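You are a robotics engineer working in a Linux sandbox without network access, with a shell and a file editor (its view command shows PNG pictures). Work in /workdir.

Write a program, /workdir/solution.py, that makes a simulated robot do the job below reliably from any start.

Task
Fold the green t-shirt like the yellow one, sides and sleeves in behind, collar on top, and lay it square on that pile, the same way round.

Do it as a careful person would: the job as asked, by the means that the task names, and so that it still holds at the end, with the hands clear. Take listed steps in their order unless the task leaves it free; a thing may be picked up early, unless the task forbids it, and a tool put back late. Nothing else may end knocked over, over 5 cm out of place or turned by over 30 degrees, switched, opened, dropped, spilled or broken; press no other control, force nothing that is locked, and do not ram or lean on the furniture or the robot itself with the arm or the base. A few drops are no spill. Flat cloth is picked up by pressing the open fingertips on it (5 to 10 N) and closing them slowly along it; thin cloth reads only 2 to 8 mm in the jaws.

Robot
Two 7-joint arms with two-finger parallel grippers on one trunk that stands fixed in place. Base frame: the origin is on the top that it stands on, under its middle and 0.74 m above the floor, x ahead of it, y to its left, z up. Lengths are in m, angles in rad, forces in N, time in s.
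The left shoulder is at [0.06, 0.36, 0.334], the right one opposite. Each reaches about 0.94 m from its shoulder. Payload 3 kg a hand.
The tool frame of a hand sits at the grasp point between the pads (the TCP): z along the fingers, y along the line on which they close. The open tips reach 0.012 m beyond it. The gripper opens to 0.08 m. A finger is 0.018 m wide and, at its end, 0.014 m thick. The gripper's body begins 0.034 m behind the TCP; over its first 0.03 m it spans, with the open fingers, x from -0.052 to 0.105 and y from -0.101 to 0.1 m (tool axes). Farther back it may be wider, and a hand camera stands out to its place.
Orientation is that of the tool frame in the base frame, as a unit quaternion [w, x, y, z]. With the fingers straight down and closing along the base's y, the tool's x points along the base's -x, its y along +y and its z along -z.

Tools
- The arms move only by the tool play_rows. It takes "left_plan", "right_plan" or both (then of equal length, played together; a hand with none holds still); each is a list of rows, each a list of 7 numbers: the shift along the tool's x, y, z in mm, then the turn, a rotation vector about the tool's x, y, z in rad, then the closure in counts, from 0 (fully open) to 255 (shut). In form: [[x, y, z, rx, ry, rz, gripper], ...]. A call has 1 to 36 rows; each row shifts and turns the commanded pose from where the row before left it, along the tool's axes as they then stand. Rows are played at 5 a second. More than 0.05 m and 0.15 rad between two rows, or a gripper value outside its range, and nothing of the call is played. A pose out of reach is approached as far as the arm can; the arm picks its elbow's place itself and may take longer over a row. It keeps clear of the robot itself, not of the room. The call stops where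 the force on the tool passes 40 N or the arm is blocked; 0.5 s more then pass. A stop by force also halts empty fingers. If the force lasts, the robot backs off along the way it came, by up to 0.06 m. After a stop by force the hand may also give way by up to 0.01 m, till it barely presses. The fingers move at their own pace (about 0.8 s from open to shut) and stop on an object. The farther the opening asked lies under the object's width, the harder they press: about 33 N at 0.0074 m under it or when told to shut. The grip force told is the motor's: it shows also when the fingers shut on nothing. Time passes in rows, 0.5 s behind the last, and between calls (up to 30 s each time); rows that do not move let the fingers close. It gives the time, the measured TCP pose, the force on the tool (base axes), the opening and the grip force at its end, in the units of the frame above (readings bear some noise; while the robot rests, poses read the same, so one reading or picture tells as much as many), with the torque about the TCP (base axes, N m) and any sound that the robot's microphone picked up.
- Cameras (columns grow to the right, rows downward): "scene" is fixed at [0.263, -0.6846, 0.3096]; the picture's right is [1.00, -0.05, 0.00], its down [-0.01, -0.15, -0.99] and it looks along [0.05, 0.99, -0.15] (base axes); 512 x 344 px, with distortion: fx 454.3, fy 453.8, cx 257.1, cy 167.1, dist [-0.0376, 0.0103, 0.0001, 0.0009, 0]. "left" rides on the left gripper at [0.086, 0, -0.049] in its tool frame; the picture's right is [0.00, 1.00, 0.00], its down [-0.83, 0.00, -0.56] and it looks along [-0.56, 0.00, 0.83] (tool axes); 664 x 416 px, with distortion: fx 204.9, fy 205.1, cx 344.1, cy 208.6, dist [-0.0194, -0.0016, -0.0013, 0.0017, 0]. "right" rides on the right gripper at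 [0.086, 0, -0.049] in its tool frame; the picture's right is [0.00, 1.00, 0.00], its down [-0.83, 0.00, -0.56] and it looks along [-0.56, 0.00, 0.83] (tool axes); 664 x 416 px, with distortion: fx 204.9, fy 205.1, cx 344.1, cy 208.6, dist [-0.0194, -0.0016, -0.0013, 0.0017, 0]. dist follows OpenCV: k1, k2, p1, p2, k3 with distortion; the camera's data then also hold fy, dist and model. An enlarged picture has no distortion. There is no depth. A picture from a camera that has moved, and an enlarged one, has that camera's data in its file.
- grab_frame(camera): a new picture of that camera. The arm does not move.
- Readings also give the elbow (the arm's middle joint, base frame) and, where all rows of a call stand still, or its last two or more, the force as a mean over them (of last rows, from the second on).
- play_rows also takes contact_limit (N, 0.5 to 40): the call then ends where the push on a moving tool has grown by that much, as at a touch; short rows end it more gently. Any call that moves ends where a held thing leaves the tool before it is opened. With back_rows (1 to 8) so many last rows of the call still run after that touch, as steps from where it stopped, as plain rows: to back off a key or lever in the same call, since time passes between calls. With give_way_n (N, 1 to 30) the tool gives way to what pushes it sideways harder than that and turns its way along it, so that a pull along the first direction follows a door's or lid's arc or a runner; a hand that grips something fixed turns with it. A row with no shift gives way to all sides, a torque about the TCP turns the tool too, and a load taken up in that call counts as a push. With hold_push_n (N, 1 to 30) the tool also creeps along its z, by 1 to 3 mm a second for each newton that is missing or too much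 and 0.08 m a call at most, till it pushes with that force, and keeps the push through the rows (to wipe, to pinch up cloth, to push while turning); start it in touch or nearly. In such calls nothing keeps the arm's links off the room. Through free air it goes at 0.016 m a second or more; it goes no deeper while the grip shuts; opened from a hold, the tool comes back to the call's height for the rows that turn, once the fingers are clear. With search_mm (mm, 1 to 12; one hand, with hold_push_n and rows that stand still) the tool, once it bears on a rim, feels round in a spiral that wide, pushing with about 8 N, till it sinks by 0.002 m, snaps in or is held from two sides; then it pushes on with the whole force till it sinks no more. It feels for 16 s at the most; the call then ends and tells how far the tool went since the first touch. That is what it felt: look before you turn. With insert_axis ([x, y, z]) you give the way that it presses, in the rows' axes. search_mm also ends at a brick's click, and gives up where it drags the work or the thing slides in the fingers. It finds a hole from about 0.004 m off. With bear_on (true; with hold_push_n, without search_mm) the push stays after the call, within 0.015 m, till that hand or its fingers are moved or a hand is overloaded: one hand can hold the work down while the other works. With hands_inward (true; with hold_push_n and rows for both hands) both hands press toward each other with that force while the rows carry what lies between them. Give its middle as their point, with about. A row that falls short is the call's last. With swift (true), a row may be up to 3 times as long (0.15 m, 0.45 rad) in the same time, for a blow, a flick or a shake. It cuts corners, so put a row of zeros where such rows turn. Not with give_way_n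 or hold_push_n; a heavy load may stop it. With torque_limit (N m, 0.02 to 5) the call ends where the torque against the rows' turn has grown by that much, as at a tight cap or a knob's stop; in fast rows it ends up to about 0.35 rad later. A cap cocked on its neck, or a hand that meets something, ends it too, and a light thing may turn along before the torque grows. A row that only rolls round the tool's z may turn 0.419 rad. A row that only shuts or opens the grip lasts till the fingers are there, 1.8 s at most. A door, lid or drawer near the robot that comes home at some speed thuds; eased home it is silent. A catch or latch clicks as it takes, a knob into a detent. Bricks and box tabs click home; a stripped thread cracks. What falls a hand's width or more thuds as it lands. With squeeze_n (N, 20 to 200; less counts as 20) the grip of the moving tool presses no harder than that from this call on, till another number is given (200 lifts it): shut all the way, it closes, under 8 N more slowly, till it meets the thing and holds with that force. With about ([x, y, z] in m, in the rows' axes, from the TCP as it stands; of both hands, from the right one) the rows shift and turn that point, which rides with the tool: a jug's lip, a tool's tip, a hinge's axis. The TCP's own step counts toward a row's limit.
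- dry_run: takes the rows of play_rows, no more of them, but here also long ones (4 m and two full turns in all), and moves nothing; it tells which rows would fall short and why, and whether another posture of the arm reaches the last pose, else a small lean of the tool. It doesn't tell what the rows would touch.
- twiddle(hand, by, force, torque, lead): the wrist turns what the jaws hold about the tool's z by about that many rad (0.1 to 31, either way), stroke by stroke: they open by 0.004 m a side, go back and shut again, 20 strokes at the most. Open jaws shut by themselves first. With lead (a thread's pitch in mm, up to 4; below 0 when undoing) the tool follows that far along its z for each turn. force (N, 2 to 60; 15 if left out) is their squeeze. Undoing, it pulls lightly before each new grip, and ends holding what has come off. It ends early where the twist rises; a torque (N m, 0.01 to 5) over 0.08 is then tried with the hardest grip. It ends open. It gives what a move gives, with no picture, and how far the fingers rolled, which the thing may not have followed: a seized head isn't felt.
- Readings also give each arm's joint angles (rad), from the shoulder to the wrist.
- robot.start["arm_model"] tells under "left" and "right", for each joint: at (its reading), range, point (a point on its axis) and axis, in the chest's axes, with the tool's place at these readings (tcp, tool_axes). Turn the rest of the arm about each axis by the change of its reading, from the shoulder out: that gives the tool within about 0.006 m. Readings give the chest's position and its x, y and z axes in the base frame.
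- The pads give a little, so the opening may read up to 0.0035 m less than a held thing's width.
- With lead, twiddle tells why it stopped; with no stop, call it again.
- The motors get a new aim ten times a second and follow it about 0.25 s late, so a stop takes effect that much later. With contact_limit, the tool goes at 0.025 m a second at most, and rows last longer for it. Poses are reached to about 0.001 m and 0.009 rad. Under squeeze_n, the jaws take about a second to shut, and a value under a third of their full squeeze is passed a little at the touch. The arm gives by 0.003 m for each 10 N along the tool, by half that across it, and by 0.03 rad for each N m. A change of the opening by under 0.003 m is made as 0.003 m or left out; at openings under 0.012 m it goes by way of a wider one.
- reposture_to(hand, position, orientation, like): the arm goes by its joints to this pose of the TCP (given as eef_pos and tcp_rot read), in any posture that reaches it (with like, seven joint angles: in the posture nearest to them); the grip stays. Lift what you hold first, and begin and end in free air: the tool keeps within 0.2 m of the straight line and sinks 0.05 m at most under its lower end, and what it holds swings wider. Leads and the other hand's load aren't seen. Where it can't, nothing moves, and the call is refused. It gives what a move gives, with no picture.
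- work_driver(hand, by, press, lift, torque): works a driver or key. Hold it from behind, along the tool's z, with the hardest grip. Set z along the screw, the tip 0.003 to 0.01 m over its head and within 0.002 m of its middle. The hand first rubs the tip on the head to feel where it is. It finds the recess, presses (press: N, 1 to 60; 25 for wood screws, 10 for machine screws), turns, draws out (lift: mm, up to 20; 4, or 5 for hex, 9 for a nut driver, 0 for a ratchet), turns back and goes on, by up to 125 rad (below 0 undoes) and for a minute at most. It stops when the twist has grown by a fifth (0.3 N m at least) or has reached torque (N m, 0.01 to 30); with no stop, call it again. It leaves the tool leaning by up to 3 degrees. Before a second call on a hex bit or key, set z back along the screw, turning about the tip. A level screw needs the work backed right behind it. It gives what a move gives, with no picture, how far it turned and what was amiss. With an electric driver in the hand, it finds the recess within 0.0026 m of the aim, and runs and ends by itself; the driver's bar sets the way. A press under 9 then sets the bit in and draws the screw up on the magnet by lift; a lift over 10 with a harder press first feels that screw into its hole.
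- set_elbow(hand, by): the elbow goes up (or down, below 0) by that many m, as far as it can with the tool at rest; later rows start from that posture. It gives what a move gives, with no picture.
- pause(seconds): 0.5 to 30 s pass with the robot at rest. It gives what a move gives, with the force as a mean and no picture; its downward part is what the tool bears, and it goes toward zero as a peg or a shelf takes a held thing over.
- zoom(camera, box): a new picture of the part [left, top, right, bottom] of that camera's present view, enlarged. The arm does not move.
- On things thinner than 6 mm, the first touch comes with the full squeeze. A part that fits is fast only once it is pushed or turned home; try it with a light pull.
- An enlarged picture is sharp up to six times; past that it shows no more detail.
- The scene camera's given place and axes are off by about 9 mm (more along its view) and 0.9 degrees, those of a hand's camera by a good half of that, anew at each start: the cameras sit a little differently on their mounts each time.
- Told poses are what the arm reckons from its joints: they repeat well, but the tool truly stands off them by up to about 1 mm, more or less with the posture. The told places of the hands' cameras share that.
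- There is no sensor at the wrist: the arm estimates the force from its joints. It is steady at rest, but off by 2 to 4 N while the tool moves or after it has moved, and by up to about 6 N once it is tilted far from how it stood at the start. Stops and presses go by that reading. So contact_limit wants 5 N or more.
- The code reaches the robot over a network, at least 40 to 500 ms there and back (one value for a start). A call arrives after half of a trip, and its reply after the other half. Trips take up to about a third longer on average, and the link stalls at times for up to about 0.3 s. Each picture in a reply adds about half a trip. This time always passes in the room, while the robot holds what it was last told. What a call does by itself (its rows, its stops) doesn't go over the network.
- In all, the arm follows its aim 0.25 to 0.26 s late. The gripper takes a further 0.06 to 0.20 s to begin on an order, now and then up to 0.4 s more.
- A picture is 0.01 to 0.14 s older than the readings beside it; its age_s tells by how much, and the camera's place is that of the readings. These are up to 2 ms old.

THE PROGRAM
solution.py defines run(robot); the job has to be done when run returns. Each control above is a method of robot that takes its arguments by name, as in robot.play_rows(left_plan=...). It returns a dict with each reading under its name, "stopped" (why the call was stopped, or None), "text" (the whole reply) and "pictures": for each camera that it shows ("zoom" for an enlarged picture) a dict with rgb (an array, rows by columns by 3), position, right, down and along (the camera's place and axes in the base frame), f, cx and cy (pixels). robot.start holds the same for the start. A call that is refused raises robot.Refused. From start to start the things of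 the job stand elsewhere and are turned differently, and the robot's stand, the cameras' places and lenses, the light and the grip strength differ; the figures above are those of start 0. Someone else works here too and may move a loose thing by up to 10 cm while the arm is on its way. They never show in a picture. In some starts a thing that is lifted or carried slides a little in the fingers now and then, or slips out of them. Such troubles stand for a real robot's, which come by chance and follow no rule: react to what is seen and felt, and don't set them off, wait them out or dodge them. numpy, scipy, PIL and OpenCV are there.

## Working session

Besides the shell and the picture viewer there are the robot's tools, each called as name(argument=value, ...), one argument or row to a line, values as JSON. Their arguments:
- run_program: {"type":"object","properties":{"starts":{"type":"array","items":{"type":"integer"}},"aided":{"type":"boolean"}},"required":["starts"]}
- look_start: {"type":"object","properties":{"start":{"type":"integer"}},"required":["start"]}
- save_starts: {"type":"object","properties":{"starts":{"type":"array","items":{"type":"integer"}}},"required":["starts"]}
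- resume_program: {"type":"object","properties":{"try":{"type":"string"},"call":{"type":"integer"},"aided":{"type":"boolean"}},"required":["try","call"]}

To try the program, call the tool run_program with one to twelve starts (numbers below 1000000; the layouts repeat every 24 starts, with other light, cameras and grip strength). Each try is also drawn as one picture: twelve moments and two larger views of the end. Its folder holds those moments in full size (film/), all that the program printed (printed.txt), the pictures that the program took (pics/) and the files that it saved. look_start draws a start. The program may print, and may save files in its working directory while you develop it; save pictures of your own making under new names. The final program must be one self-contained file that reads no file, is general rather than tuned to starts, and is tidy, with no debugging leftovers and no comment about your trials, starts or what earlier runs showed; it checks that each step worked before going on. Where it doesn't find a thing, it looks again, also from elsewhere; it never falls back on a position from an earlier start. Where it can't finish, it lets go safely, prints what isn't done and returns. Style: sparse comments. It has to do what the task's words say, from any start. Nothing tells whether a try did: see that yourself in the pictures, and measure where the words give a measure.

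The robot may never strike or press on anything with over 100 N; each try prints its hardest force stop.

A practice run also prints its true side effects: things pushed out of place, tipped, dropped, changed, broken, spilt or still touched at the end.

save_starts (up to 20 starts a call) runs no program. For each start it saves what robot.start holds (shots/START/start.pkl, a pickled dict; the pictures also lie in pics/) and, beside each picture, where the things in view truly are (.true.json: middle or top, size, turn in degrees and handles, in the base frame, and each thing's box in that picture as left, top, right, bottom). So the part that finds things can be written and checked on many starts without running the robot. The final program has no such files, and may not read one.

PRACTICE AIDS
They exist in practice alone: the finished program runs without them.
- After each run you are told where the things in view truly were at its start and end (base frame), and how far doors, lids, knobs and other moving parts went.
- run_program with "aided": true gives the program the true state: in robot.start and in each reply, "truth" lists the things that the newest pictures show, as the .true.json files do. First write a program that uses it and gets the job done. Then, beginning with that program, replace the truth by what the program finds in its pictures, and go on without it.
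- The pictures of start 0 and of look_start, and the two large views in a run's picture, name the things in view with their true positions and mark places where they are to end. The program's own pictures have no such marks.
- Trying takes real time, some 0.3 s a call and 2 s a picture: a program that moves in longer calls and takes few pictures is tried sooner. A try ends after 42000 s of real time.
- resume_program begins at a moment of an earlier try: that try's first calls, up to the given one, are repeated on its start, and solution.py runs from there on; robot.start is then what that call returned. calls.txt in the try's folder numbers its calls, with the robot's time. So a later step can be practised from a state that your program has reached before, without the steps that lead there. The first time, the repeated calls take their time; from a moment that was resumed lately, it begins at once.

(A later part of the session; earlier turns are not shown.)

```bash
cd /workdir; cat dev/new/c_job.py; cat dev/new/z_dbg.py
```

```text
# ---------------------------------------------------------------- moves

LOOK_X, LOOK_HEIGHT = 0.35, 0.55
HUB_X = 0.42
PRESS = 7.5
FINGER_TIP = 0.011
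# From above, the pile's outline lies this far under its top, and looks this much too small.
RIM_DEPTH, HIDDEN_RIM = 0.011, 0.007
PINCH_LEANS = np.array([0, 0.12, -0.12, 0.25, -0.25, 0.33, -0.33, 0.42, -0.38])
SHOULDER = np.array([0.06, 0.36])
OUTWARD = np.array([1.0, 0.0])

# Where to pinch, the direction in which the jaws close, and how far that direction may be off.
Grip = namedtuple("Grip", "xy closing slack")


def overhead(xy, height, yaw=0.0):
    """The state in which the hand's camera looks straight down on xy."""
    wanted = state((0, 0), 0, yaw, CAMERA_TILT * direction(yaw), FULL_OPEN)
    wanted[PLACE] = np.r_[xy, height] - rotation(wanted).apply(CAMERA_AT)[0]
    return wanted


def parked(hand):
    return state((0.46, 0.49 * SIDE[hand]), 0.33, -0.4 * SIDE[hand], (0.25, 0))


def reaching(hand, xy):
    """The lean that eases the arm: away from its shoulder when near it, toward it when far."""
    out = xy - SHOULDER * [1, SIDE[hand]]
    return unit(out) * np.interp(np.linalg.norm(out), [0.2, 0.35, 0.55, 0.72, 0.9], [0.7, 0.4, 0.1, 0, -0.65])


def splay(apart):
    """The lean that takes a wrist away from the other hand when that one is close."""
    return unit(apart) * np.interp(np.linalg.norm(apart), [0.11, 0.2], [0.33, 0])


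def yaws_for(hand, grip, turn):
    """Costs and yaws that suit a grip which is then turned by that much."""
    middle = -1.45 * SIDE[hand] - turn / 2
    for off in sorted({0, grip.slack, -grip.slack}):
        yaw = middle + wrap(grip.closing + off - np.pi / 2 - middle, np.pi)
        for choice in (yaw, yaw - np.copysign(np.pi, yaw - middle)):
            if abs(choice - middle) + abs(turn) / 2 < 3.1:
                yield 3 * abs(off) + max(0, abs(choice - middle) - 1.7), choice


class Bar:
    """Both hands as the ends of a rigid bar; at turn 0 it lies along y, the left hand at +y."""

    def __init__(self, places, yaws):
        left, right = (places[h][:2] for h in HANDS)
        self.centre, self.half = (left + right) / 2, np.linalg.norm(left - right) / 2
        self.turn = wrap(heading(left - right) - np.pi / 2)
        self.yaws = {h: yaws[h] - self.turn for h in HANDS}

    def at(self, centre, z, turn=0.0, lean=(0, 0), pace=STEADY, half=None, play=1.0):
        goals = {}
        for hand in HANDS:
            out = SIDE[hand] * (half or self.half) * direction(turn + np.pi / 2)
            eased = reaching(hand, centre + out) @ direction(turn) * direction(turn)
            wanted = splay(2 * out) + (eased if lean is None else lean)
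            goals[hand] = leaning(state(centre + out, z, self.yaws[hand] + turn, wanted, 0), play)
        return step(goals, pace)

    def lift(self, hub, z, turn=0.0, pace=STEADY):
        """Up from the table and round to hang over the hub."""
        return [self.at(0.75 * self.centre + 0.25 * hub, 0.12, self.turn, pace=pace),
                self.at(hub + [0.02, 0], 0.75 * z, 0.6 * self.turn + 0.4 * turn, pace=pace),
                self.at(hub, z, turn)]

    def lay(self, end, low, way, length, room, half=None):
        """Down a slope as long as the cloth, so that it is drawn flat behind the hands."""
        start = end - room * way
        lean = 0.3 * OUTWARD
        return [self.at(start, length + 0.015, lean=lean), step({}, rows=2),
                self.at(start, min(room, length), lean=lean),
                self.at(end - 0.5 * room * way, 0.5 * room + 0.3 * low, lean=lean, pace=0.2),
                self.at(end - 0.04 * way, low + 0.02, lean=lean, pace=0.18, half=half, play=0.8),
                self.at(end, low, lean=lean, pace=GENTLE, half=half, play=0.8)]


# ---------------------------------------------------------------- the job

LAST_START, TIME_LIMIT = 600, 1000
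MOST_HOLDS = 6
# Half the width of the folded strip at the shoulders and at the hem.
SHOULDER_V, SHOULDER_HALF, HEM_HALF = 0.045, 0.078, 0.088
# The strip is held at this share of its length, and this far from its middle line.
CROSS_SHARE, CROSS_U = 0.525, 0.058


class Job:
    def __init__(self, robot):
        self.robot = robot
        self.hands = Hands(robot)
        self.pile = None
        self.camera_error = np.zeros(3)
        self.front = None
        self.sides_folded = 0
        self.ends_held = []
        self.misses = 0

    def beside_pile(self, room):
        """The y nearest to the robot's middle that leaves that much room up to the pile."""
        return min(0.0, self.pile.centre[1] - self.pile.width / 2 - room)

    @property
    def middle(self):
        return self.beside_pile(0.3)

    @property
    def hub(self):
        return np.array([HUB_X, self.middle])

    # ---- moving

    def go(self, steps):
        """Plays settled steps and checks that nothing was met or lost."""
        holding = [h for h in HANDS if self.hands.holds(h)]
        arrived = self.hands.play(steps)
        if not arrived:
            self.hands.clearance = min(0.045, self.hands.clearance + 0.01)
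            last = [s for s in steps if any(h in s for h in HANDS)][-1]
            arrived = not self.hands.reading["stopped"] and self.hands.play([{**last, "pace": GENTLE}])
        if not all(self.hands.holds(h) for h in holding):
            raise Trouble("the cloth slipped out of the fingers")
        if not arrived:
            raise Trouble("a move was cut short")

    def move(self, *options):
        self.go(self.hands.plan(options)[1])

    def go_to(self, goals):
        """Takes empty hands to their goals, up and out of each other's way."""
        def rising(hand, share, out):
            now, goal = self.hands.state(hand), goals[hand]
            xy = now[:2] + share * (goal[:2] - now[:2]) + [0, out * SIDE[hand]]
            return leaning(state((max(xy[0], 0.36), xy[1]), max(now[2], 0.2), now[YAW] + share * (goal[YAW] - now[YAW]),
                                 (0, 0), goal[OPENING]))

        goals = {h: goal for h, goal in goals.items() if np.abs(self.hands.state(h) - goal)[:6].max() > 0.02}
        if not goals:
            return
        options = [(0, [step(goals, FAST), step({})])]
        options += [(1, [step({h: rising(h, share, out) for h in goals}, FAST), step(goals, FAST)])
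                    for share in (0, 0.4) for out in (0.05, 0.2)]
        try:
            self.go([s for s in self.hands.plan(options)[1] if any(h in s for h in HANDS)])
        except Trouble:
            if any(self.hands.holds(h) for h in HANDS):
                raise
            for hand in sorted(goals, key=lambda h: -abs(goals[h][1])):
                self.hands.straighten(hand, goals[hand])
        for hand, goal in goals.items():
            if self.hands.twist(hand) > 0.5:
                with contextlib.suppress(self.robot.Refused):
                    self.hands.straighten(hand, goal)

    def approach(self, grips, yaws, opening, height, others=()):
        """Three steps that bring the open fingertips just over their grips."""
        away = {h: splay(grip.xy - grips.get(OTHER[h], grip).xy) for h, grip in grips.items()}

        def touching(hand, above):
            xy, axis = grips[hand].xy, direction(yaws[hand])
            z = self.pile.ground(xy) + height + above
            return np.array([state(xy + axis * np.tan(lean) * (height - 0.004), z, yaws[hand], lean * axis, opening)
                             for lean in sorted(PINCH_LEANS, key=lambda lean: abs(lean - away[hand] @ axis))])

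        def waiting(hand):
            x, y = grips[hand].xy + 0.1 * away[hand]
            return leaning(state((max(x, 0.33), y + 0.1 * SIDE[hand]), 0.24, yaws[hand], away[hand], opening))

        return [step({**{h: waiting(h) for h in grips}, **{h: parked(h) for h in others}}, FAST),
                step({h: touching(h, 0.05) for h in grips}, FAST, pressing=True),
                step({h: touching(h, 0) for h in grips}, pressing=True)]

    def press(self, hands, rows):
        """Lets the fingertips sink until they press lightly; tells whether they do."""
        for count in (rows, 4, 4, 4):
            self.hands.play([step({h: state() for h in hands}, rows=count)], hold_push_n=PRESS)
            if all(self.hands.reading[h + "_ft_force"][2] > 0.55 * PRESS for h in hands):
                return True
        return False

    def pinch(self, hands, height):
        """Presses the open fingertips on the cloth and closes them slowly along it."""
        arms = self.hands
        self.press(hands, 7 if height > 0.024 else 4)
        for _ in range(3):
            arms.opening.update({h: arms.width(h) for h in hands})
            rows = int(np.ceil((max(arms.width(h) for h in hands) - 0.016) / 0.006))
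            slowly = [step({h: state(opening=0.014) for h in hands}, rows=rows)] if rows > 0 else []
            arms.play(slowly + [step({h: state(opening=0) for h in hands})], hold_push_n=PRESS)
            if not arms.reading["stopped"]:
                break
        self.misses = 0 if all(arms.holds(h) for h in hands) else self.misses + 1
        if self.misses:
            raise Trouble("a pinch caught no cloth")

    def let_go(self, hands=HANDS, away=(0.015, 0), opening=0.022):
        self.hands.play([step({h: state(opening=opening) for h in hands}),
                         step({h: state(self.hands.place(h)[:2] + away, self.hands.place(h)[2] + 0.05)
                               for h in hands}, GENTLE)])

    def put_down(self):
        """Lowers whatever is still held onto the table and lets go of it."""
        arms = self.hands
        holding = [h for h in HANDS if arms.holds(h)]
        if any(arms.place(h)[2] > 0.12 for h in holding):
            shift = self.hub - [0.04, 0] - np.mean([arms.place(h)[:2] for h in holding], 0)
            goals = {h: leaning(state(arms.place(h)[:2] + shift, 0.08, lean=(0, 0))) for h in holding}
            aside = {h: parked(h) for h in HANDS if h not in holding}
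            try:
                arms.play(arms.plan([(0, [step(aside), step(goals)])])[1])
            except Trouble:
                pass
        low = [h for h in HANDS if h in holding or arms.place(h)[2] < 0.12]
        if low:
            self.let_go(low, opening=0.03)

    def held_bar(self):
        return Bar({h: self.hands.place(h) for h in HANDS}, {h: self.hands.state(h)[YAW] for h in HANDS})

    def pick_up(self, pairs, routes, opening=0.04, height=0.02, spare=0.0):
        """Pinches one of the (cost, left grip, right grip) pairs; gives the bar and its route."""
        options, bars = [], []
        for cost, *pair in pairs:
            grips = dict(zip(HANDS, pair))
            turn = -wrap(heading(pair[0].xy - pair[1].xy) - np.pi / 2)
            if abs(turn) > 2.3:
                continue
            for (a, left), (b, right) in itertools.product(*(yaws_for(h, grips[h], turn) for h in HANDS)):
                yaws = {"left": left, "right": right}
                bar = Bar({h: grips[h].xy for h in HANDS}, yaws)
                bar.half += spare
                for extra, steps in routes(bar):
                    options.append((cost + a + b + extra, self.approach(grips, yaws, opening, height) + steps))
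                    bars.append(bar)
        index, steps = self.hands.plan(options)
        self.go(steps[:3])
        self.pinch(HANDS, height)
        return bars[index], steps[3:]

    # ---- looking

    def picture(self, hand, xy, height=LOOK_HEIGHT, yaw=0.0, wide=False):
        goals = {hand: overhead(xy, height, yaw)}
        if not self.hands.holds(OTHER[hand]):
            goals[OTHER[hand]] = parked(OTHER[hand])
        self.go_to(goals)
        if wide:
            picture = self.robot.grab_frame(camera=hand)["pictures"][hand]
        else:
            lens = self.robot.start["pictures"][hand]
            box = np.array([lens["cx"], lens["cy"]] * 2) + lens["f"] * np.array([-0.75, -0.53, 0.75, 0.41])
            picture = self.robot.zoom(camera=hand, box=[int(b) for b in box])["pictures"]["zoom"]
        return {**picture, "position": np.array(picture["position"]) - self.camera_error * (hand == "left")}

    def search(self, find, height, hand="left"):
        """Looks all over the table until that thing is found; gives it and the picture."""
        for y in (0, 0.3, -0.25):
            picture = self.picture(hand, (LOOK_X, y * SIDE[hand]), wide=True)
            try:
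                return find(plan_view(picture, height)), picture
            except Trouble as trouble:
                missing = trouble
        raise missing

    def look(self, hand="left"):
        try:
            shirt = Shirt(plan_view(self.picture(hand, (LOOK_X, self.middle)), 0.005), self.pile)
            if np.abs(shirt.outline[:, 1] - self.middle).max() < 0.39:
                return shirt
        except Trouble:
            pass
        shirt = self.search(lambda rgb: Shirt(rgb, self.pile), 0.005, hand)[0]
        return Shirt(plan_view(self.picture(hand, (LOOK_X, shirt.centre[1])), 0.005), self.pile)

    def see_pile(self, xy, height, yaw=0.0):
        picture = self.picture("left", xy, LOOK_HEIGHT + height, yaw)
        return Pile(plan_view(picture, height - RIM_DEPTH), height)

    def find_pile(self):
        """Finds the pile and feels its height; several views of it tell the camera's error."""
        self.camera_error = np.zeros(3)
        guess = 0.04
        far, wide = self.search(lambda rgb: Pile(rgb, guess), guess - RIM_DEPTH)
        first, second = (self.see_pile(far.centre, guess, yaw) for yaw in (-np.pi / 4, np.pi / 4))
        dx, dy = second.centre - first.centre
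        error = np.array([dy, -dx]) / np.sqrt(2)
        centre = (first.centre + second.centre) / 2 - error / np.sqrt(2)
        slant = centre - wide["position"][:2]
        seen = guess + (far.centre - error - centre) @ slant / max(slant @ slant, 0.04) * (LOOK_HEIGHT - guess)
        if abs(seen - guess) > 0.05 or np.linalg.norm(error) > 0.03:
            raise Trouble("the pile did not stay where it was")
        spot = centre + [0.05, 0]
        above = state(spot, seen + 0.06, 0, reaching("left", spot), 0.03)
        self.go_to({"left": above})
        self.press(["left"], 12)
        height = self.hands.place("left")[2] - FINGER_TIP
        self.go([step({"left": above})])
        if abs(height - seen) > 0.035:
            raise Trouble("the pile is not where it was seen")
        self.camera_error = np.r_[error, seen - height]
        self.front = front_edge(plan_view({**wide, "position": wide["position"] - self.camera_error}, 0))
        second.height, second.frame.origin = height, second.frame.origin + centre - second.centre
        second.centre = centre
        self.pile, self.hands.ground = second, second.ground

    def check_pile(self):
        """Looks at the pile again, and finds it anew if it is not there any more."""
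        try:
            pile = self.see_pile(self.pile.centre, self.pile.height)
< truncated lines 318-448 >
...me.table([side, 1])) - frame.table([0.021 * side, 0.032]) for side in (1, -1)]
        grips = [Grip(shirt.inside(xy, 0.016 + 0.004 * self.misses, self.front - 0.025), angle, 0.6) for xy in corners]
        if np.linalg.norm(grips[0].xy - grips[1].xy) < 0.16:
            raise OutOfReach("the hem of the shirt is not spread")
        bar, before = self.hang_open(grips, 0.022, 0.44, 0.15)
        self.ends_held.append("hem")
        guess = (shirt.print_share > 0.25) == (frame.along @ direction(before.turn) > 0)
        # Off the middle, the near end of a fold line is farther from the arm that takes it.
        y = min(self.middle, -0.05)
        if self.front_faces_robot(bar, guess):
            end = np.array([self.front - 0.022, y])
            self.move(*[(30 * (0.375 - room), bar.lay(end, 0.024, OUTWARD, 0.385, room))
                        for room in (0.375, 0.36, 0.345, 0.325, 0.3)])
            self.let_go()
        else:
            self.lay_inward(bar, 0.38, y)

    def open_out(self, shirt, fit):
        """One more step toward a flat shirt: hanging it by one end lets the other fall open."""
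        if self.sides_folded:
            self.sides_folded, self.ends_held = 0, ["fold"] * MOST_HOLDS
        last = self.ends_held[-1] if self.ends_held else None
        merits = {self.hold_hem: fit.hem + 0.5 * fit.sides + 0.3 * (last == "top"),
                  self.hold_top: fit.top + 0.25 + 0.3 * (last == "hem")}
        if shirt.area > 0.07 and len(self.ends_held) < MOST_HOLDS:
            for hold in sorted(merits, key=merits.get, reverse=True):
                if merits[hold] > 0.7:
                    try:
                        return hold(shirt, fit.frame.angle)
                    except OutOfReach as trouble:
                        if any(self.hands.holds(h) for h in HANDS):
                            raise
                        print(trouble)
        self.ends_held = []
        self.hold_top(*self.open_diagonally(self.draw_out(shirt)))

    # ---- folding

    def sides_behind(self, fit):
        """How many sides are folded, if the shirt lies straight and face up; else None."""
        if fit.collar < 0.45 or min(fit.ends(u)[1] for u in (-0.04, 0, 0.04)) < LENGTH - 0.07:
            return None
        spans = fit.spans()[1]
        count = np.sum(spans.min(0) < 0.115)
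        folded = (spans[:5].min(0) > 0.06) & (spans.max(0) < 0.12) & (np.ptp(spans, axis=0) < 0.045)
        return count if count == folded.sum() <= self.sides_folded else None

    def line_grips(self, fit, shoulder_u, hem_u, way):
        """Left and right grips on a fold line, as seen in the direction of that way."""
        ends = fit.frame.table([[shoulder_u, SHOULDER_V], [hem_u, fit.ends(hem_u)[1] - 0.03]])
        line = np.linspace(*ends, 100)
        line = line[line[:, 0] < self.front - 0.014]
        closing = heading(ends[1] - ends[0]) + np.pi / 2
        if len(line) < 80:
            raise OutOfReach("the fold line is not on the table")
        return [Grip(xy, closing, 0) for xy in sorted(line[[0, -1]], key=lambda p: -p @ [-way[1], way[0]])]

    def fold_first_side(self, fit):
        """Lifts the shirt along one fold line and lays it down over that side."""
        print("folding the first side behind")
        low, high = fit.span(0.31)
        hem_middle = (low + high) / 2 if high - low > 0.28 else 0
        pairs = [(0, *self.line_grips(fit, side * SHOULDER_HALF, hem_middle + side * HEM_HALF, side * fit.frame.across))
                 for side in (1, -1)]
        end = np.array([self.front - 0.035, self.beside_pile(0.26)])
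        self.go(self.pick_up(pairs, lambda bar: [
            (30 * (0.3 - room), bar.lift(self.hub, 0.37) + bar.lay(end, 0.026, OUTWARD, 0.325, room))
            for room in (0.3, 0.275, 0.25)], spare=0.004)[1])
        self.let_go()
        self.sides_folded = 1

    def fold_second_side(self, fit):
        """Lifts the other fold line over the first and brings it back, so that its side falls under."""
        print("folding the second side behind")
        stations, spans = fit.spans()
        side = 1 if spans[:, 1].mean() < spans[:, 0].mean() else -1
        edge = np.polyval(np.polyfit(stations, spans[:, max(side, 0)], 1), [SHOULDER_V, LENGTH - 0.03])
        way = side * fit.frame.across
        pair = self.line_grips(fit, side * (edge[0] - 3 * SHOULDER_HALF) / 2, side * (edge[1] - 2 * HEM_HALF), way)

        def route(bar):
            def at(out, z, pace):
                return bar.at(bar.centre + out * direction(bar.turn), z, bar.turn, -0.1 * way, pace, play=0.6)

            return [(0, [at(0.06, 0.1, 0.15), at(0.16, 0.175, 0.15), step({}, rows=2),
                         at(0.095, 0.12, GENTLE), at(0.03, 0.045, GENTLE), at(0.008, 0.028, 0.1)])]

        self.go(self.pick_up([(0, *pair)], route, height=0.022, spare=0.003)[1])
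        self.let_go(away=(0, 0))
        self.sides_folded = 2

    def fold_onto_pile(self, fit):
        """Lifts the strip across its middle and lays it on the pile, the collar's half on top."""
        print("folding the shirt across and onto the pile")
        self.check_pile()
        stations, spans = fit.spans()
        skew, shift = np.polyfit(stations, (spans[:, 1] - spans[:, 0]) / 2, 1)
        strip = Frame(fit.frame.table([shift, 0]), fit.frame.angle + skew)
        v = CROSS_SHARE * np.clip(fit.ends(0)[1], LENGTH, LENGTH + 0.04)
        # Grips well inside the edges hold the folded sides, which would else swing out.
        pairs = [(400 * (left + right), *(Grip(strip.table([u, v]), strip.angle, 0)
                                          for u in (CROSS_U + left, -CROSS_U - right)))
                 for left, right in ((0, 0), (0.005, 0.005), (0, 0.012), (0.012, 0.012))]
        pile = self.pile
        way, turn = pile.frame.along, pile.frame.angle

        def route(bar):
            end = pile.frame.table([strip.local(bar.centre)[0], pile.length - 0.021])
            for room, nearer in itertools.product((0.18, 0.16), (0, 0.008)):
                def at(back, up, pace=GENTLE):
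                    return bar.at(end - back * way - [0, nearer], pile.height + up, turn, None, pace, play=0.6)

                lift = bar.lift(np.array([HUB_X - 0.02, self.middle + 0.06]), 0.32, pace=0.15)
                yield 100 * (0.18 - room) + 300 * nearer, lift + [
                    at(0.07, 0.28, STEADY), at(room, 0.25, 0.15), step({}, rows=2),
                    at(room - 0.005, 0.214), at(0.085, 0.135), at(0, 0.033 + nearer)]

        self.go(self.pick_up(pairs, route, 0.05, 0.026, spare=0.002)[1])
        self.let_go(away=0.02 * way, opening=0.03)

    def shirt_on_pile(self, xy):
        picture = self.picture("left", xy, LOOK_HEIGHT + self.pile.height)
        return plan_view(picture, self.pile.height + 0.022)

    def take_off_pile(self, shirt):
        print("taking the shirt off the pile")
        shirt = Shirt(self.shirt_on_pile(shirt.centre))
        grip = Grip(shirt.inside(shirt.centre, 0.04, self.front - 0.03), np.pi / 2, 0.7)
        carry = [step({"left": leaning(state(xy, z, -0.5, (0.3, 0), 0))})
                 for xy, z in (((0.38, grip.xy[1]), 0.3), (self.hub, 0.45))]
        steps = self.hands.plan([(cost, self.approach({"left": grip}, {"left": yaw}, 0.06, 0.05, ["right"]) + carry)
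                                 for cost, yaw in yaws_for("left", grip, 0)])[1]
        self.go(steps[:3])
        self.pinch(["left"], 0.05)
        self.go(steps[3:])
        self.put_down()
        self.sides_folded, self.ends_held = 0, []

    def faults(self):
        """What is wrong with the shirt as it lies on the pile."""
        pile = self.pile
        rgb = self.shirt_on_pile(pile.centre)
        shirt = Shirt(rgb)
        low, high = np.percentile(pile.frame.local(shirt.outline), [0.5, 99.5], axis=0)
        # How far it stands out beyond the right, the collar's, the left and the far edge.
        out = np.r_[[-pile.width / 2, 0] - low, high - [pile.width / 2, pile.length]]
        size = high - low - [pile.width, pile.length] - HIDDEN_RIM
        fit = Fit(shirt, pile.frame.angle)
        collar = pile.frame.local(fit.frame.origin)[0] - (low[0] + high[0]) / 2
        bare = MAP_POINTS[colours(rgb)[2] & (distance_to(shirt.mask) > 0.03) & (pile.distance(MAP_POINTS) < 0.07)]
        print("edges", np.round(out, 3), "size", np.round(size, 3), "collar %.3f %.2f" % (collar, fit.collar), len(bare))
        checks = {"it is not square on the pile": np.abs(out - HIDDEN_RIM / 2).max() > 0.025 or len(bare) > 200,
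                  "it is not the size of the others": np.abs(size).max() > 0.025,
                  "its collar is not in the middle on top": fit.collar < 0.4 or abs(collar) > 0.02}
        return [fault for fault, found in checks.items() if found]

    def advance(self):
        """Does the next step; tells whether that was to lay the shirt on the pile."""
        if self.pile is None:
            self.find_pile()
        shirt = self.look()
        if np.mean(self.pile.distance(shirt.points) < 0) > 0.04:
            self.take_off_pile(shirt)
            self.pile = None
            return False
        fit = Fit(shirt)
        sides = self.sides_behind(fit)
        if sides is not None:
            try:
                (self.fold_first_side, self.fold_second_side, self.fold_onto_pile)[sides](fit)
                return sides == 2
            except OutOfReach as trouble:
                print(trouble)
        self.open_out(shirt, fit)
        return False


def run(robot):
    job = Job(robot)
    setbacks = 0
    while job.hands.reading["time"] < TIME_LIMIT and setbacks < 12:
        undone = ["the shirt is not folded and not on the pile"]
        try:
            if job.advance():
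                undone = job.faults()
                if not undone or job.hands.reading["time"] > LAST_START:
                    break
                print("beginning again:", "; ".join(undone))
        except (Trouble, robot.Refused) as trouble:
            print("setback:", trouble)
            setbacks += 1
            with contextlib.suppress(Trouble, robot.Refused):
                job.put_down()
    with contextlib.suppress(Trouble, robot.Refused):
        job.go_to({h: parked(h) for h in HANDS})
    print("not done: " + "; ".join(undone) if undone else "done: the shirt lies folded on the pile")


# ---- development only
import os, pickle, time, builtins
np.set_printoptions(precision=3, suppress=True, linewidth=250)
try: START = int(os.getcwd().split('start')[-1].split('_')[0])
except ValueError: START = 0
_T0 = time.time(); _N = [0]
def log(*a): builtins.print(*a, file=open('log.txt', 'a'), flush=True)
def print(*a): builtins.print(*a); log('>>', *a)
class Spy:
    def __init__(s, robot):
        s._r = robot; s.start = dict(robot.start); s.Refused = robot.Refused
        if 'arm_model' not in s.start or 'scene' not in s.start.get('pictures', {}):
            d = pickle.load(open(f'/workdir/shots/{START % 24}/start.pkl', 'rb')); s.start['arm_model'] = d['arm_model']; s.start['pictures'] = d['pictures']
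    def __getattr__(s, name):
        def call(**kw):
            r = getattr(s._r, name)(**kw)
            if name in ('zoom', 'grab_frame'):
                _N[0] += 1; tr = [t for t in r.get('truth') or [] if 'green' in t['name']]
                kind = 'top' if name == 'zoom' else 'scene' if kw['camera'] == 'scene' else 'wide'
                pickle.dump((next(iter(r['pictures'].values())), tr[0] if tr else None), open(f'p{_N[0]:02d}_{kind}.pkl', 'wb'))
                log('pic', _N[0], kind, tr and {k: tr[0].get(k) for k in ('own_corners', 'neck', 'lies_open', 'corners', 'top_z')})
            else:
                hs = [h for h in HANDS if h + '_plan' in kw or kw.get('hand') == h]
                log(f"  t={r['time']:.1f} real={time.time()-_T0:.0f}", name[:4], 'n=%d' % max([len(v) for k, v in kw.items() if k.endswith('plan')] + [0]), *[k[:4] for k in kw if k in ('hold_push_n', 'contact_limit')],
                    *[f"{h[0]}:{np.array(r[h+'_eef_pos'])} w={r[h+'_grip_width']:.4f} F={np.round(r[h+'_ft_force'],1)} q={np.round(r[h+'_joint angles'],2)}" for h in hs])
                x = [l for l in r['text'].split('\n') if l and not l.startswith(('left_', 'right_', 'left joints', 'right joints', 'chest', 'time')) and (r['stopped'] or not l.startswith('stops so far'))]
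                if x: log('    !!', x)
            return r
        return call
_plan = Hands.plan
def plan(s, options, **kw):
    t = time.process_time(); s._best = []
    try: out = _plan(s, options, **kw)
    finally: log('  plan', len(options), 'options cpu %.1f' % (time.process_time() - t), 'best', ['%.1f' % b for b in s._best])
    log('    chose', out[0], 'base %.1f' % options[out[0]][0], 'leans', *[' '.join(h[0] + '%.1f,%.1f' % tuple(st[h][LEAN]) for h in HANDS if h in st) + ' |' for st in out[1]])
    return out
Hands.plan = plan
_search = Hands.search
_steps = [0]
_legs = Hands.legs
def legs(hand, steps, starts):
    _steps[0] += 0.5
    return _legs(hand, steps, starts)
Hands.legs = staticmethod(legs)
def search(s, *a, **kw):
    _steps[0] = 0; out = _search(s, *a, **kw); s._best.append(out[0] + _steps[0] * (out[1] is None)); return out
Hands.search = search
_fit = Fit.__init__
def fit_init(s, shirt, *a):
    _fit(s, shirt, *a); log('  fit A%.3f p%.2f q%.2f t%.2f s%.2f h%.2f c%.2f' % (shirt.area, shirt.print_share, s.quality, s.top, s.sides, s.hem, s.collar), s.frame.origin, '%.2f' % s.frame.angle, 'len %.3f' % s.ends(0)[1], 'spans', *(s.spans()[1].T * 1000).astype(int))
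Fit.__init__ = fit_init
def _trace(cls, name, show):
    f = getattr(cls, name)
    def g(s, *a, **kw):
        out = f(s, *a, **kw); log('  ' + name, *show(s, a, out)); return out
    setattr(cls, name, g)
_trace(Job, 'find_pile', lambda s, a, o: (s.pile.centre, 'a %.3f h %.3f size %.3f %.3f' % (s.pile.frame.angle, s.pile.height, s.pile.length, s.pile.width), 'err', s.camera_error, 'front %.3f' % s.front))
_trace(Job, 'front_faces_robot', lambda s, a, o: (o, 'guess', a[1], 'half %.3f' % a[0].half))
_trace(Job, 'tip_grip', lambda s, a, o: (a[1], o.xy, 'notch %.3f' % a[0].notch(a[1])))
_trace(Job, 'draw_out', lambda s, a, o: (o,))
_trace(Job, 'open_diagonally', lambda s, a, o: ('%.2f' % o[1], ['%.3f' % o[0].notch(o[0].extreme([0.3, SIDE[h]])) for h in HANDS]))
_run = run
def run(robot):
    _run(Spy(robot))
LAST_START, TIME_LIMIT = 0, 290
_reh = ArmModel.rehearse; _last = {}
def rehearse(s, *a):
    out = _reh(s, *a); m = out[2]; k = m.min(1).argmax(); _last[s.side] = 'm%d=%.3f q=%s' % (m[k].argmin(), m[k].min(), np.round(out[0][k], 1)); return out
ArmModel.rehearse = rehearse
def search(s, *a, **kw):
    _steps[0] = 0; out = _search(s, *a, **kw); s._best.append(out[0] + _steps[0] * (out[1] is None))
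    if out[1] is None: log('    failed at', _steps[0], _last)
    return out
Hands.search = search
if START in (8, 12, 13): CROSS_U = 0.052
if START in (15, 16, 17): SHOULDER_HALF, HEM_HALF = 0.073, 0.09
```

```bash
cd /workdir; sed -n 310,452p dev/new/c_job.py
```

```text
        second.height, second.frame.origin = height, second.frame.origin + centre - second.centre
        second.centre = centre
        self.pile, self.hands.ground = second, second.ground

    def check_pile(self):
        """Looks at the pile again, and finds it anew if it is not there any more."""
        try:
            pile = self.see_pile(self.pile.centre, self.pile.height)
            if np.linalg.norm(pile.centre - self.pile.centre) > 0.03:
                pile = self.see_pile(pile.centre, pile.height)
            self.pile, self.hands.ground = pile, pile.ground
        except Trouble:
            self.find_pile()

    def front_faces_robot(self, bar, guess):
        """Whether the shirt that hangs from the bar has its print toward the robot."""
        picture = self.robot.grab_frame(camera="scene")["pictures"]["scene"]
        s, z = np.meshgrid(np.arange(-0.16, 0.16, CELL), np.arange(0.06, 0.38, CELL))
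        plane = np.dstack([bar.centre + s[..., None] * direction(bar.turn + np.pi / 2), z])
        uv = project(picture, plane).astype(np.float32)
        green, warm, _ = colours(cv2.remap(picture["rgb"], uv[..., 0], uv[..., 1], cv2.INTER_LINEAR))
        cloth = largest(green)
        from_behind = (picture["position"][:2] - bar.centre) @ direction(bar.turn) < 0
        if np.sum(warm & cloth) * CELL ** 2 > 0.25 * PRINT_AREA:
            return from_behind
        return not from_behind if cloth.mean() > 0.6 else guess

    # ---- opening the shirt out

    def tip_grip(self, shirt, tip, depth=0.035):
        inward = shirt.inward(tip)
        xy = shirt.inside(tip + (depth + 0.008 * self.misses) * inward, 0.014, self.front - 0.03)
        return Grip(xy, heading(inward), 0.7)

    def trail(self, hands, grip, opening, height):
        """Hangs the shirt from one grip and trails it along the table; the hand keeps hold."""
        def at(hand, y, z, pace):
            xy = (0.38, self.middle + SIDE[hand] * y)
            return step({hand: leaning(state(xy, z, -0.5 * SIDE[hand], (0, 0), 0))}, pace)

        options, takers = [], []
        for hand, back in itertools.product(hands, (0.23, 0.19, 0.15)):
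            other = OTHER[hand]
            for cost, yaw in yaws_for(hand, grip, 0):
                up = state(0.8 * grip.xy + 0.2 * self.hub, 0.15, yaw, (0, 0), 0)
                steps = self.approach({hand: grip}, {hand: yaw}, opening, height, [other]) + [
                    step({hand: leaning(up), other: leaning(parked(other))}), at(hand, 0.11 - back, 0.5, 0.3),
                    {**at(hand, -back, 0.51, STEADY), other: leaning(parked(other))}, step({}, rows=2),
                    at(hand, 0.135 - back / 2, 0.26, 0.28), at(hand, 0.26, 0.05, 0.28)]
                options.append((cost + 50 * (0.23 - back), steps))
                takers.append(hand)
        index, steps = self.hands.plan(options)
        self.go(steps[:3])
        self.pinch([takers[index]], height)
        self.go(steps[3:])
        return takers[index]

    def draw_out(self, shirt):
        """Takes the farthest tip, time and again, until a sleeve and the opposite hem corner are held."""
        print("drawing the shirt out by its tips")
        tip = shirt.farthest(shirt.centre)
        hand = self.trail(HANDS, self.tip_grip(shirt, tip), 0.06, 0.045)
        held_notch = shirt.notch(tip)
        for enough in (0.44, 0.425, 0.39, 0):
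            shirt = self.look(OTHER[hand])
            held = self.hands.place(hand)[:2]
            tip = shirt.farthest(held)
            grip = self.tip_grip(shirt, tip)
            if np.linalg.norm(tip - held) > enough:
                break
            self.let_go([hand], opening=0.04)
            hand = self.trail([OTHER[hand]], grip, 0.045, 0.03)
            held_notch = shirt.notch(tip)
        free = OTHER[hand]
        options = [(cost, self.approach({free: grip}, {free: yaw}, 0.045, 0.03)) for cost, yaw in yaws_for(free, grip, 0)]
        self.move(*options)
        self.pinch([free], 0.03)
        return {hand: held_notch, free: shirt.notch(tip)}

    def open_diagonally(self, notches):
        """Lays the held diagonal out; gives the shirt and the direction from its collar to its hem."""
        bar = self.held_bar()
        bar.half -= 0.006
        end = np.array([self.front - 0.055, self.middle])
        steps = self.hands.plan([(20 * (0.29 - room), bar.lift(self.hub, 0.36) + bar.lay(end, 0.035, OUTWARD, 0.31, room))
                                 for room in (0.29, 0.26, 0.23, 0.19)])[1]
        self.go(steps[:3])
        self.shake()
        self.go(steps[3:])
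        self.let_go(opening=0.04)
        shirt = self.look()
        fit = Fit(shirt)
        if fit.quality > 0.5:
            return shirt, fit.frame.angle
        sleeve = max(HANDS, key=lambda h: notches[h] + shirt.notch(shirt.extreme([0.3, SIDE[h]])))
        return shirt, -0.63 * SIDE[sleeve]

    def shake(self):
        now = {h: self.hands.place(h) for h in HANDS}
        self.go([step({h: state(p[:2] + [dx, 0], p[2] + dz) for h, p in now.items()}, 0.6)
                 for dx, dz in ((0.04, 0.03), (-0.04, -0.01), (0.04, 0.03), (-0.04, -0.01), (0, 0))])

    def hang_open(self, grips, height, z, widest):
        """Hangs the shirt from two grips and draws them apart until the cloth is taut."""
        sight = heading(np.array(self.robot.start["pictures"]["scene"]["position"][:2]) - self.hub)
        turn = np.clip(0.4 * wrap(sight, np.pi), -0.5, 0.5)
        bar, steps = self.pick_up([(0, *grips), (0, *grips[::-1])],
                                  lambda bar: [(0.5 * abs(bar.turn), bar.lift(self.hub, z, turn))], height=height)
        self.go(steps)
        apart = min(0.07, widest - bar.half) * direction(turn + np.pi / 2)
        if widest > bar.half + 0.004:
            self.hands.play([step({h: state(self.hands.place(h)[:2] + SIDE[h] * apart) for h in HANDS})],
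                            contact_limit=5)
        held = self.held_bar()
        held.half -= 0.006
        return held, bar

    def lay_inward(self, bar, length, y):
        self.move(*[(40 * out + 15 * low, bar.lay(np.array([self.front + 0.01 - length + out, y]), low, -OUTWARD,
                                                  length, length + 0.01, min(bar.half, 0.14)))
                    for out in (0, 0.02, 0.045, 0.08) for low in (0.035, 0.06, 0.1)])
        self.let_go(away=(0.01, 0))

    def hold_top(self, shirt, angle):
        """Hangs the shirt by its sleeves or shoulders, and lays it with the hem away from the robot."""
        print("hanging the shirt by its top")
        frame = Frame([0, 0], angle)
        grips = [self.tip_grip(shirt, shirt.extreme(frame.table([side, -0.9]))) for side in (1, -1)]
        if np.linalg.norm(grips[0].xy - grips[1].xy) < 0.16:
            raise OutOfReach("the top of the shirt is not spread")
        bar = self.hang_open(grips, 0.028, 0.42, 0.22)[0]
        self.ends_held.append("top")
        self.lay_inward(bar, 0.36, self.middle)

    def hold_hem(self, shirt, angle):
        """Hangs the shirt by its hem and lays it face up."""
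        print("hanging the shirt by its hem")
        frame = Frame([0, 0], angle)
        corners = [shirt.extreme(frame.table([side, 1])) - frame.table([0.021 * side, 0.032]) for side in (1, -1)]
        grips = [Grip(shirt.inside(xy, 0.016 + 0.004 * self.misses, self.front - 0.025), angle, 0.6) for xy in corners]
        if np.linalg.norm(grips[0].xy - grips[1].xy) < 0.16:
            raise OutOfReach("the hem of the shirt is not spread")
        bar, before = self.hang_open(grips, 0.022, 0.44, 0.15)
```

```bash
cd /workdir; ls runs | tail -40; cat dev/mocks.sh; ls dev tmp | head -100; cat tmp/yel.py
```

```text
019_start0
019_start1
019_start10
019_start11
019_start14
019_start2
019_start22
019_start3
019_start4
019_start5
019_start7
019_start9
020_start11
020_start12
020_start13
020_start14
020_start15
020_start16
020_start17
020_start5
020_start6
020_start7
020_start8
020_start9
m_start0
m_start1
m_start11
m_start13
m_start14
m_start15
m_start17
m_start2
m_start22
m_start3
m_start31
m_start4
m_start5
m_start7
m_start8
m_start9
#!/bin/bash
# usage: mocks.sh kind:start ...
cd /workdir; export OMP_NUM_THREADS=1
printf '%s\n' "$@" | xargs -P2 -I{} bash -c 'a={}; k=${a%:*}; s=${a#*:}; o=$(python3 dev/mock.py $k $s 2>&1 | sed -e "s/hanging the shirt by its //; s/folding the //; s/ side behind//; s/drawing the shirt out by its //; s/shirt across and onto the //" | uniq -c | sed "s/^ *1 //; s/^ *//" | tr "\n" ";" | cut -c1-600); echo "== $a: $o"; grep -E "find_pile" runs/m_start$s/log.txt | cut -c1-120; echo "   infeasible: $(grep -B1 -E "best \[.10[0-9][0-9].0.\]" runs/m_start$s/log.txt | grep -oE "plan [0-9]+ options.*" | grep 10..\\.0 | sed "s/cpu ...//" | sort | uniq -c | tr "\n" ";") repos $(grep -c repo runs/m_start$s/log.txt)"'
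dev:
base.py
build.sh
cloth.py
debug.py
e1.py
e10.py
e2.py
e3.py
e4.py
e5.py
e6.py
e7.py
e8.py
e9.py
ends.py
fits.py
grid.py
hands.py
kin.py
lib.py
mk.sh
mock.py
mocks.sh
new
see.py
sheet.py
tops.py
tops2.py
v18
v20
vis.py
x.py

tmp:
a.png
an1.py
b.png
b1.png
b2.png
col.py
dbg1.py
dbg2.py
dbg3.py
dry.py
edge.py
edge2.py
edge3.py
edge_all.pkl
faults.py
gap1.py
gap2.py
log.txt
m1.txt
m2.txt
pile.py
r1.py
r2.py
r3.py
r4.py
sheet.py
sheet0.png
sheet1.png
t.py
v.py
yel.py
import sys,glob,pickle,re,numpy as np,importlib.util,os,cv2
os.chdir('/workdir/tmp')
sp=importlib.util.spec_from_file_location('sol','/workdir/solution.py'); S=importlib.util.module_from_spec(sp); sp.loader.exec_module(S)
ims=[]
for f in sorted(glob.glob('/workdir/runs/0[12][08]_start*/p01_wide.pkl')):
    s=int(re.search(r'start(\d+)',f)[1]); p,t=pickle.load(open(f,'rb')); rgb=S.plan_view(p,0.03)
    py=0.535 if s%24==7 else 0.335 if s%24 in(9,11,13,17,21) else 0.435
    P=S.MAP_POINTS; inside=(abs(P[...,0]-0.33)<0.07)&(abs(P[...,1]-py)<0.06); far=(abs(P[...,0]-0.32)>0.15)|(abs(P[...,1]-py)>0.14)
    c=cv2.GaussianBlur(rgb.astype(np.float32),(0,0),3); y=S.colours(rgb)[2]&far
    sat=(c[...,0]-c[...,2])/(c[...,0]+c[...,2]+20)
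    print(f[14:25],np.median(c[inside],0).round(),'sat %.2f'%np.percentile(sat[inside],5),'| false',y.sum(),np.median(c[y],0).round() if y.any() else '','sat %.2f'%(np.percentile(sat[y],90) if y.any() else 0),'table',np.median(c[(abs(P[...,0]-0.4)<0.05)&(abs(P[...,1]+0.45)<0.05)],0).round())
    if s==17: cv2.imwrite('a.png',np.vstack([rgb[:,:,::-1],np.dstack([S.colours(rgb)[2]*255]*3)]))
```

```bash
cd /workdir; cat dev/ends.py; cat dev/tops2.py; python3 tmp/yel.py; python3 dev/ends.py 020 6,7,8,11,12,13,15
```

```text
import sys,glob,cv2,numpy as np,pickle
sys.path.insert(0,'/workdir/dev')
from fits import *
# usage: ends.py RUN starts  -> last top picture + last scene film frame
run=sys.argv[1]; ims=[]
for s in sys.argv[2].split(','):
    d=f'/workdir/runs/{run}_start{s}'; fs=sorted(glob.glob(d+'/p*_top.pkl'))
    p,t=pickle.load(open(fs[-1],'rb')); c=np.array(p['position'][:2]); k=0.00085
    X,Y=np.meshgrid(c[0]+np.arange(-0.16,0.16,k),c[1]+np.arange(-0.16,0.16,k),indexing='ij')
    uv=project(p,np.dstack([X,Y,0*X+0.05])).astype(np.float32); im=cv2.remap(p['rgb'],uv[...,0],uv[...,1],cv2.INTER_CUBIC)[:,:,::-1].copy()
    cv2.rectangle(im,(int((0.16-0.0945)/k),int((0.16-0.117)/k)),(int((0.16+0.0945)/k),int((0.16+0.112)/k)),(255,255,255),1); cv2.putText(im,s,(4,18),0,0.6,(255,255,255),2); ims.append(im)
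sheet(ims,min(4,len(ims)))
import sys; sys.path.insert(0,'/workdir/dev')
from fits import *
# usage: tops2.py RUN starts [slice] [scale] [cols]
run=sys.argv[1]; starts=sys.argv[2].split(','); sl=sys.argv[3] if len(sys.argv)>3 else '2:'; k=float(sys.argv[4]) if len(sys.argv)>4 else 0.55
rows=[]
for s in starts:
    d=sorted(glob.glob(f'/workdir/runs/{run}_start{s}'))[0]; row=[]
    for f in eval("sorted(glob.glob(d+'/p*_top*.pkl'))["+sl+"]"):
        p,t=pickle.load(open(f,'rb')); hi=p['position'][2]>0.57
        rgb=plan_view(p,0.05 if hi else 0.005); im=rgb[:,:,::-1].copy(); px=lambda xy:np.round((np.asarray(xy)-MAP_ORIGIN)/CELL)[...,::-1].astype(np.int32)
        if t:
            for c,col in zip(t['own_corners']+[t['neck']],[(0,0,255),(0,140,255),(255,255,0),(255,100,0),(255,255,255)]): cv2.circle(im,tuple(px(c[:2])),3,col,-1)
        c=int(np.clip(px(p['position'][:2])[0],160,560)); im=im[45:305,c-160:c+160]
        if hi: im=cv2.resize(im[50:212,60:260],(320,260),interpolation=cv2.INTER_CUBIC)
        im=cv2.resize(im,None,fx=k,fy=k,interpolation=cv2.INTER_AREA if k<1 else cv2.INTER_CUBIC)
        cv2.putText(im,s+':'+f.split('/')[-1][1:3],(3,14),0,0.45,(255,255,255),1); row.append(im)
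    rows.append(row)
if len(sys.argv)>5:
    c=int(sys.argv[5]); rows=[r[i:i+c] for r in rows for i in range(0,len(r),c)] if c>0 else [sum(rows,[])[i:i-c] for i in range(0,len(sum(rows,[])),-c)]
n=max(map(len,rows)); z=np.zeros_like(next(r for r in rows if r)[0])
cv2.imwrite('/workdir/tmp/a.png',np.vstack([np.hstack(r+[z]*(n-len(r))) for r in rows]))
018_start0/ [196. 154.  67.] sat 0.44 | false 1395 [61. 44. 33.] sat 0.28 table [ 96.  81. 120.]
018_start1/ [182. 141.  61.] sat 0.45 | false 1487 [53. 37. 28.] sat 0.29 table [ 92.  77. 114.]
018_start10 [221. 174.  77.] sat 0.43 | false 945 [70. 51. 39.] sat 0.28 table [120. 101. 151.]
018_start11 [163. 123.  55.] sat 0.44 | false 3220 [46. 32. 25.] sat 0.25 table [ 90.  75. 122.]
018_start14 [208. 163.  73.] sat 0.43 | false 1386 [64. 46. 35.] sat 0.27 table [106.  89. 137.]
018_start2/ [174. 141.  65.] sat 0.40 | false 761 [47. 34. 27.] sat 0.24 table [ 82.  72. 113.]
018_start22 [164. 130.  58.] sat 0.42 | false 898 [49. 36. 27.] sat 0.26 table [ 84.  72. 112.]
018_start3/ [193. 150.  66.] sat 0.44 | false 1146 [57. 40. 30.] sat 0.28 table [ 99.  83. 125.]
018_start4/ [186. 147.  69.] sat 0.41 | false 438 [58. 41. 34.] sat 0.27 table [ 93.  79. 127.]
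018_start5/ [183. 138.  62.] sat 0.44 | false 1163 [53. 36. 27.] sat 0.28 table [ 90.  74. 114.]
018_start7/ [181. 140.  64.] sat 0.42 | false 128 [112. 106.  56.] sat 0.36 table [ 99.  83. 126.]
018_start9/ [232. 180.  77.] sat 0.45 | false 1819 [75. 54. 41.] sat 0.28 table [124. 105. 155.]
020_start11 [163. 123.  55.] sat 0.44 | false 3227 [46. 31. 25.] sat 0.26 table [ 90.  75. 122.]
020_start12 [210. 168.  80.] sat 0.40 | false 698 [66. 49. 38.] sat 0.25 table [111.  95. 152.]
020_start13 [191. 143.  60.] sat 0.47 | false 5478 [52. 37. 27.] sat 0.28 table [101.  82. 123.]
020_start14 [208. 163.  73.] sat 0.43 | false 1391 [63. 46. 35.] sat 0.27 table [106.  89. 137.]
020_start15 [162. 145.  69.] sat 0.35 | false 299 [50. 41. 33.] sat 0.22 table [ 79.  77. 125.]
020_start16 [199. 158.  73.] sat 0.41 | false 826 [59. 43. 34.] sat 0.25 table [102.  88. 136.]
020_start17 [175. 128.  50.] sat 0.49 | false 11800 [52. 36. 24.] sat 0.32 table [ 90.  72. 104.]
020_start5/ [183. 138.  62.] sat 0.44 | false 1134 [53. 37. 27.] sat 0.28 table [ 90.  74. 114.]
020_start6/ [192. 150.  69.] sat 0.42 | false 634 [60. 43. 34.] sat 0.27 table [ 92.  76. 120.]
020_start7/ [182. 140.  64.] sat 0.42 | false 131 [110. 102.  55.] sat 0.36 table [ 99.  83. 126.]
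020_start8/ [180. 142.  63.] sat 0.42 | false 905 [53. 38. 29.] sat 0.25 table [ 88.  76. 117.]
020_start9/ [232. 180.  77.] sat 0.45 | false 1956 [75. 55. 42.] sat 0.29 table [124. 104. 154.][ WARN:0@0.643] global loadsave.cpp:1063 imwrite_ Unsupported depth image for selected encoder is fallbacked to CV_8U.
```

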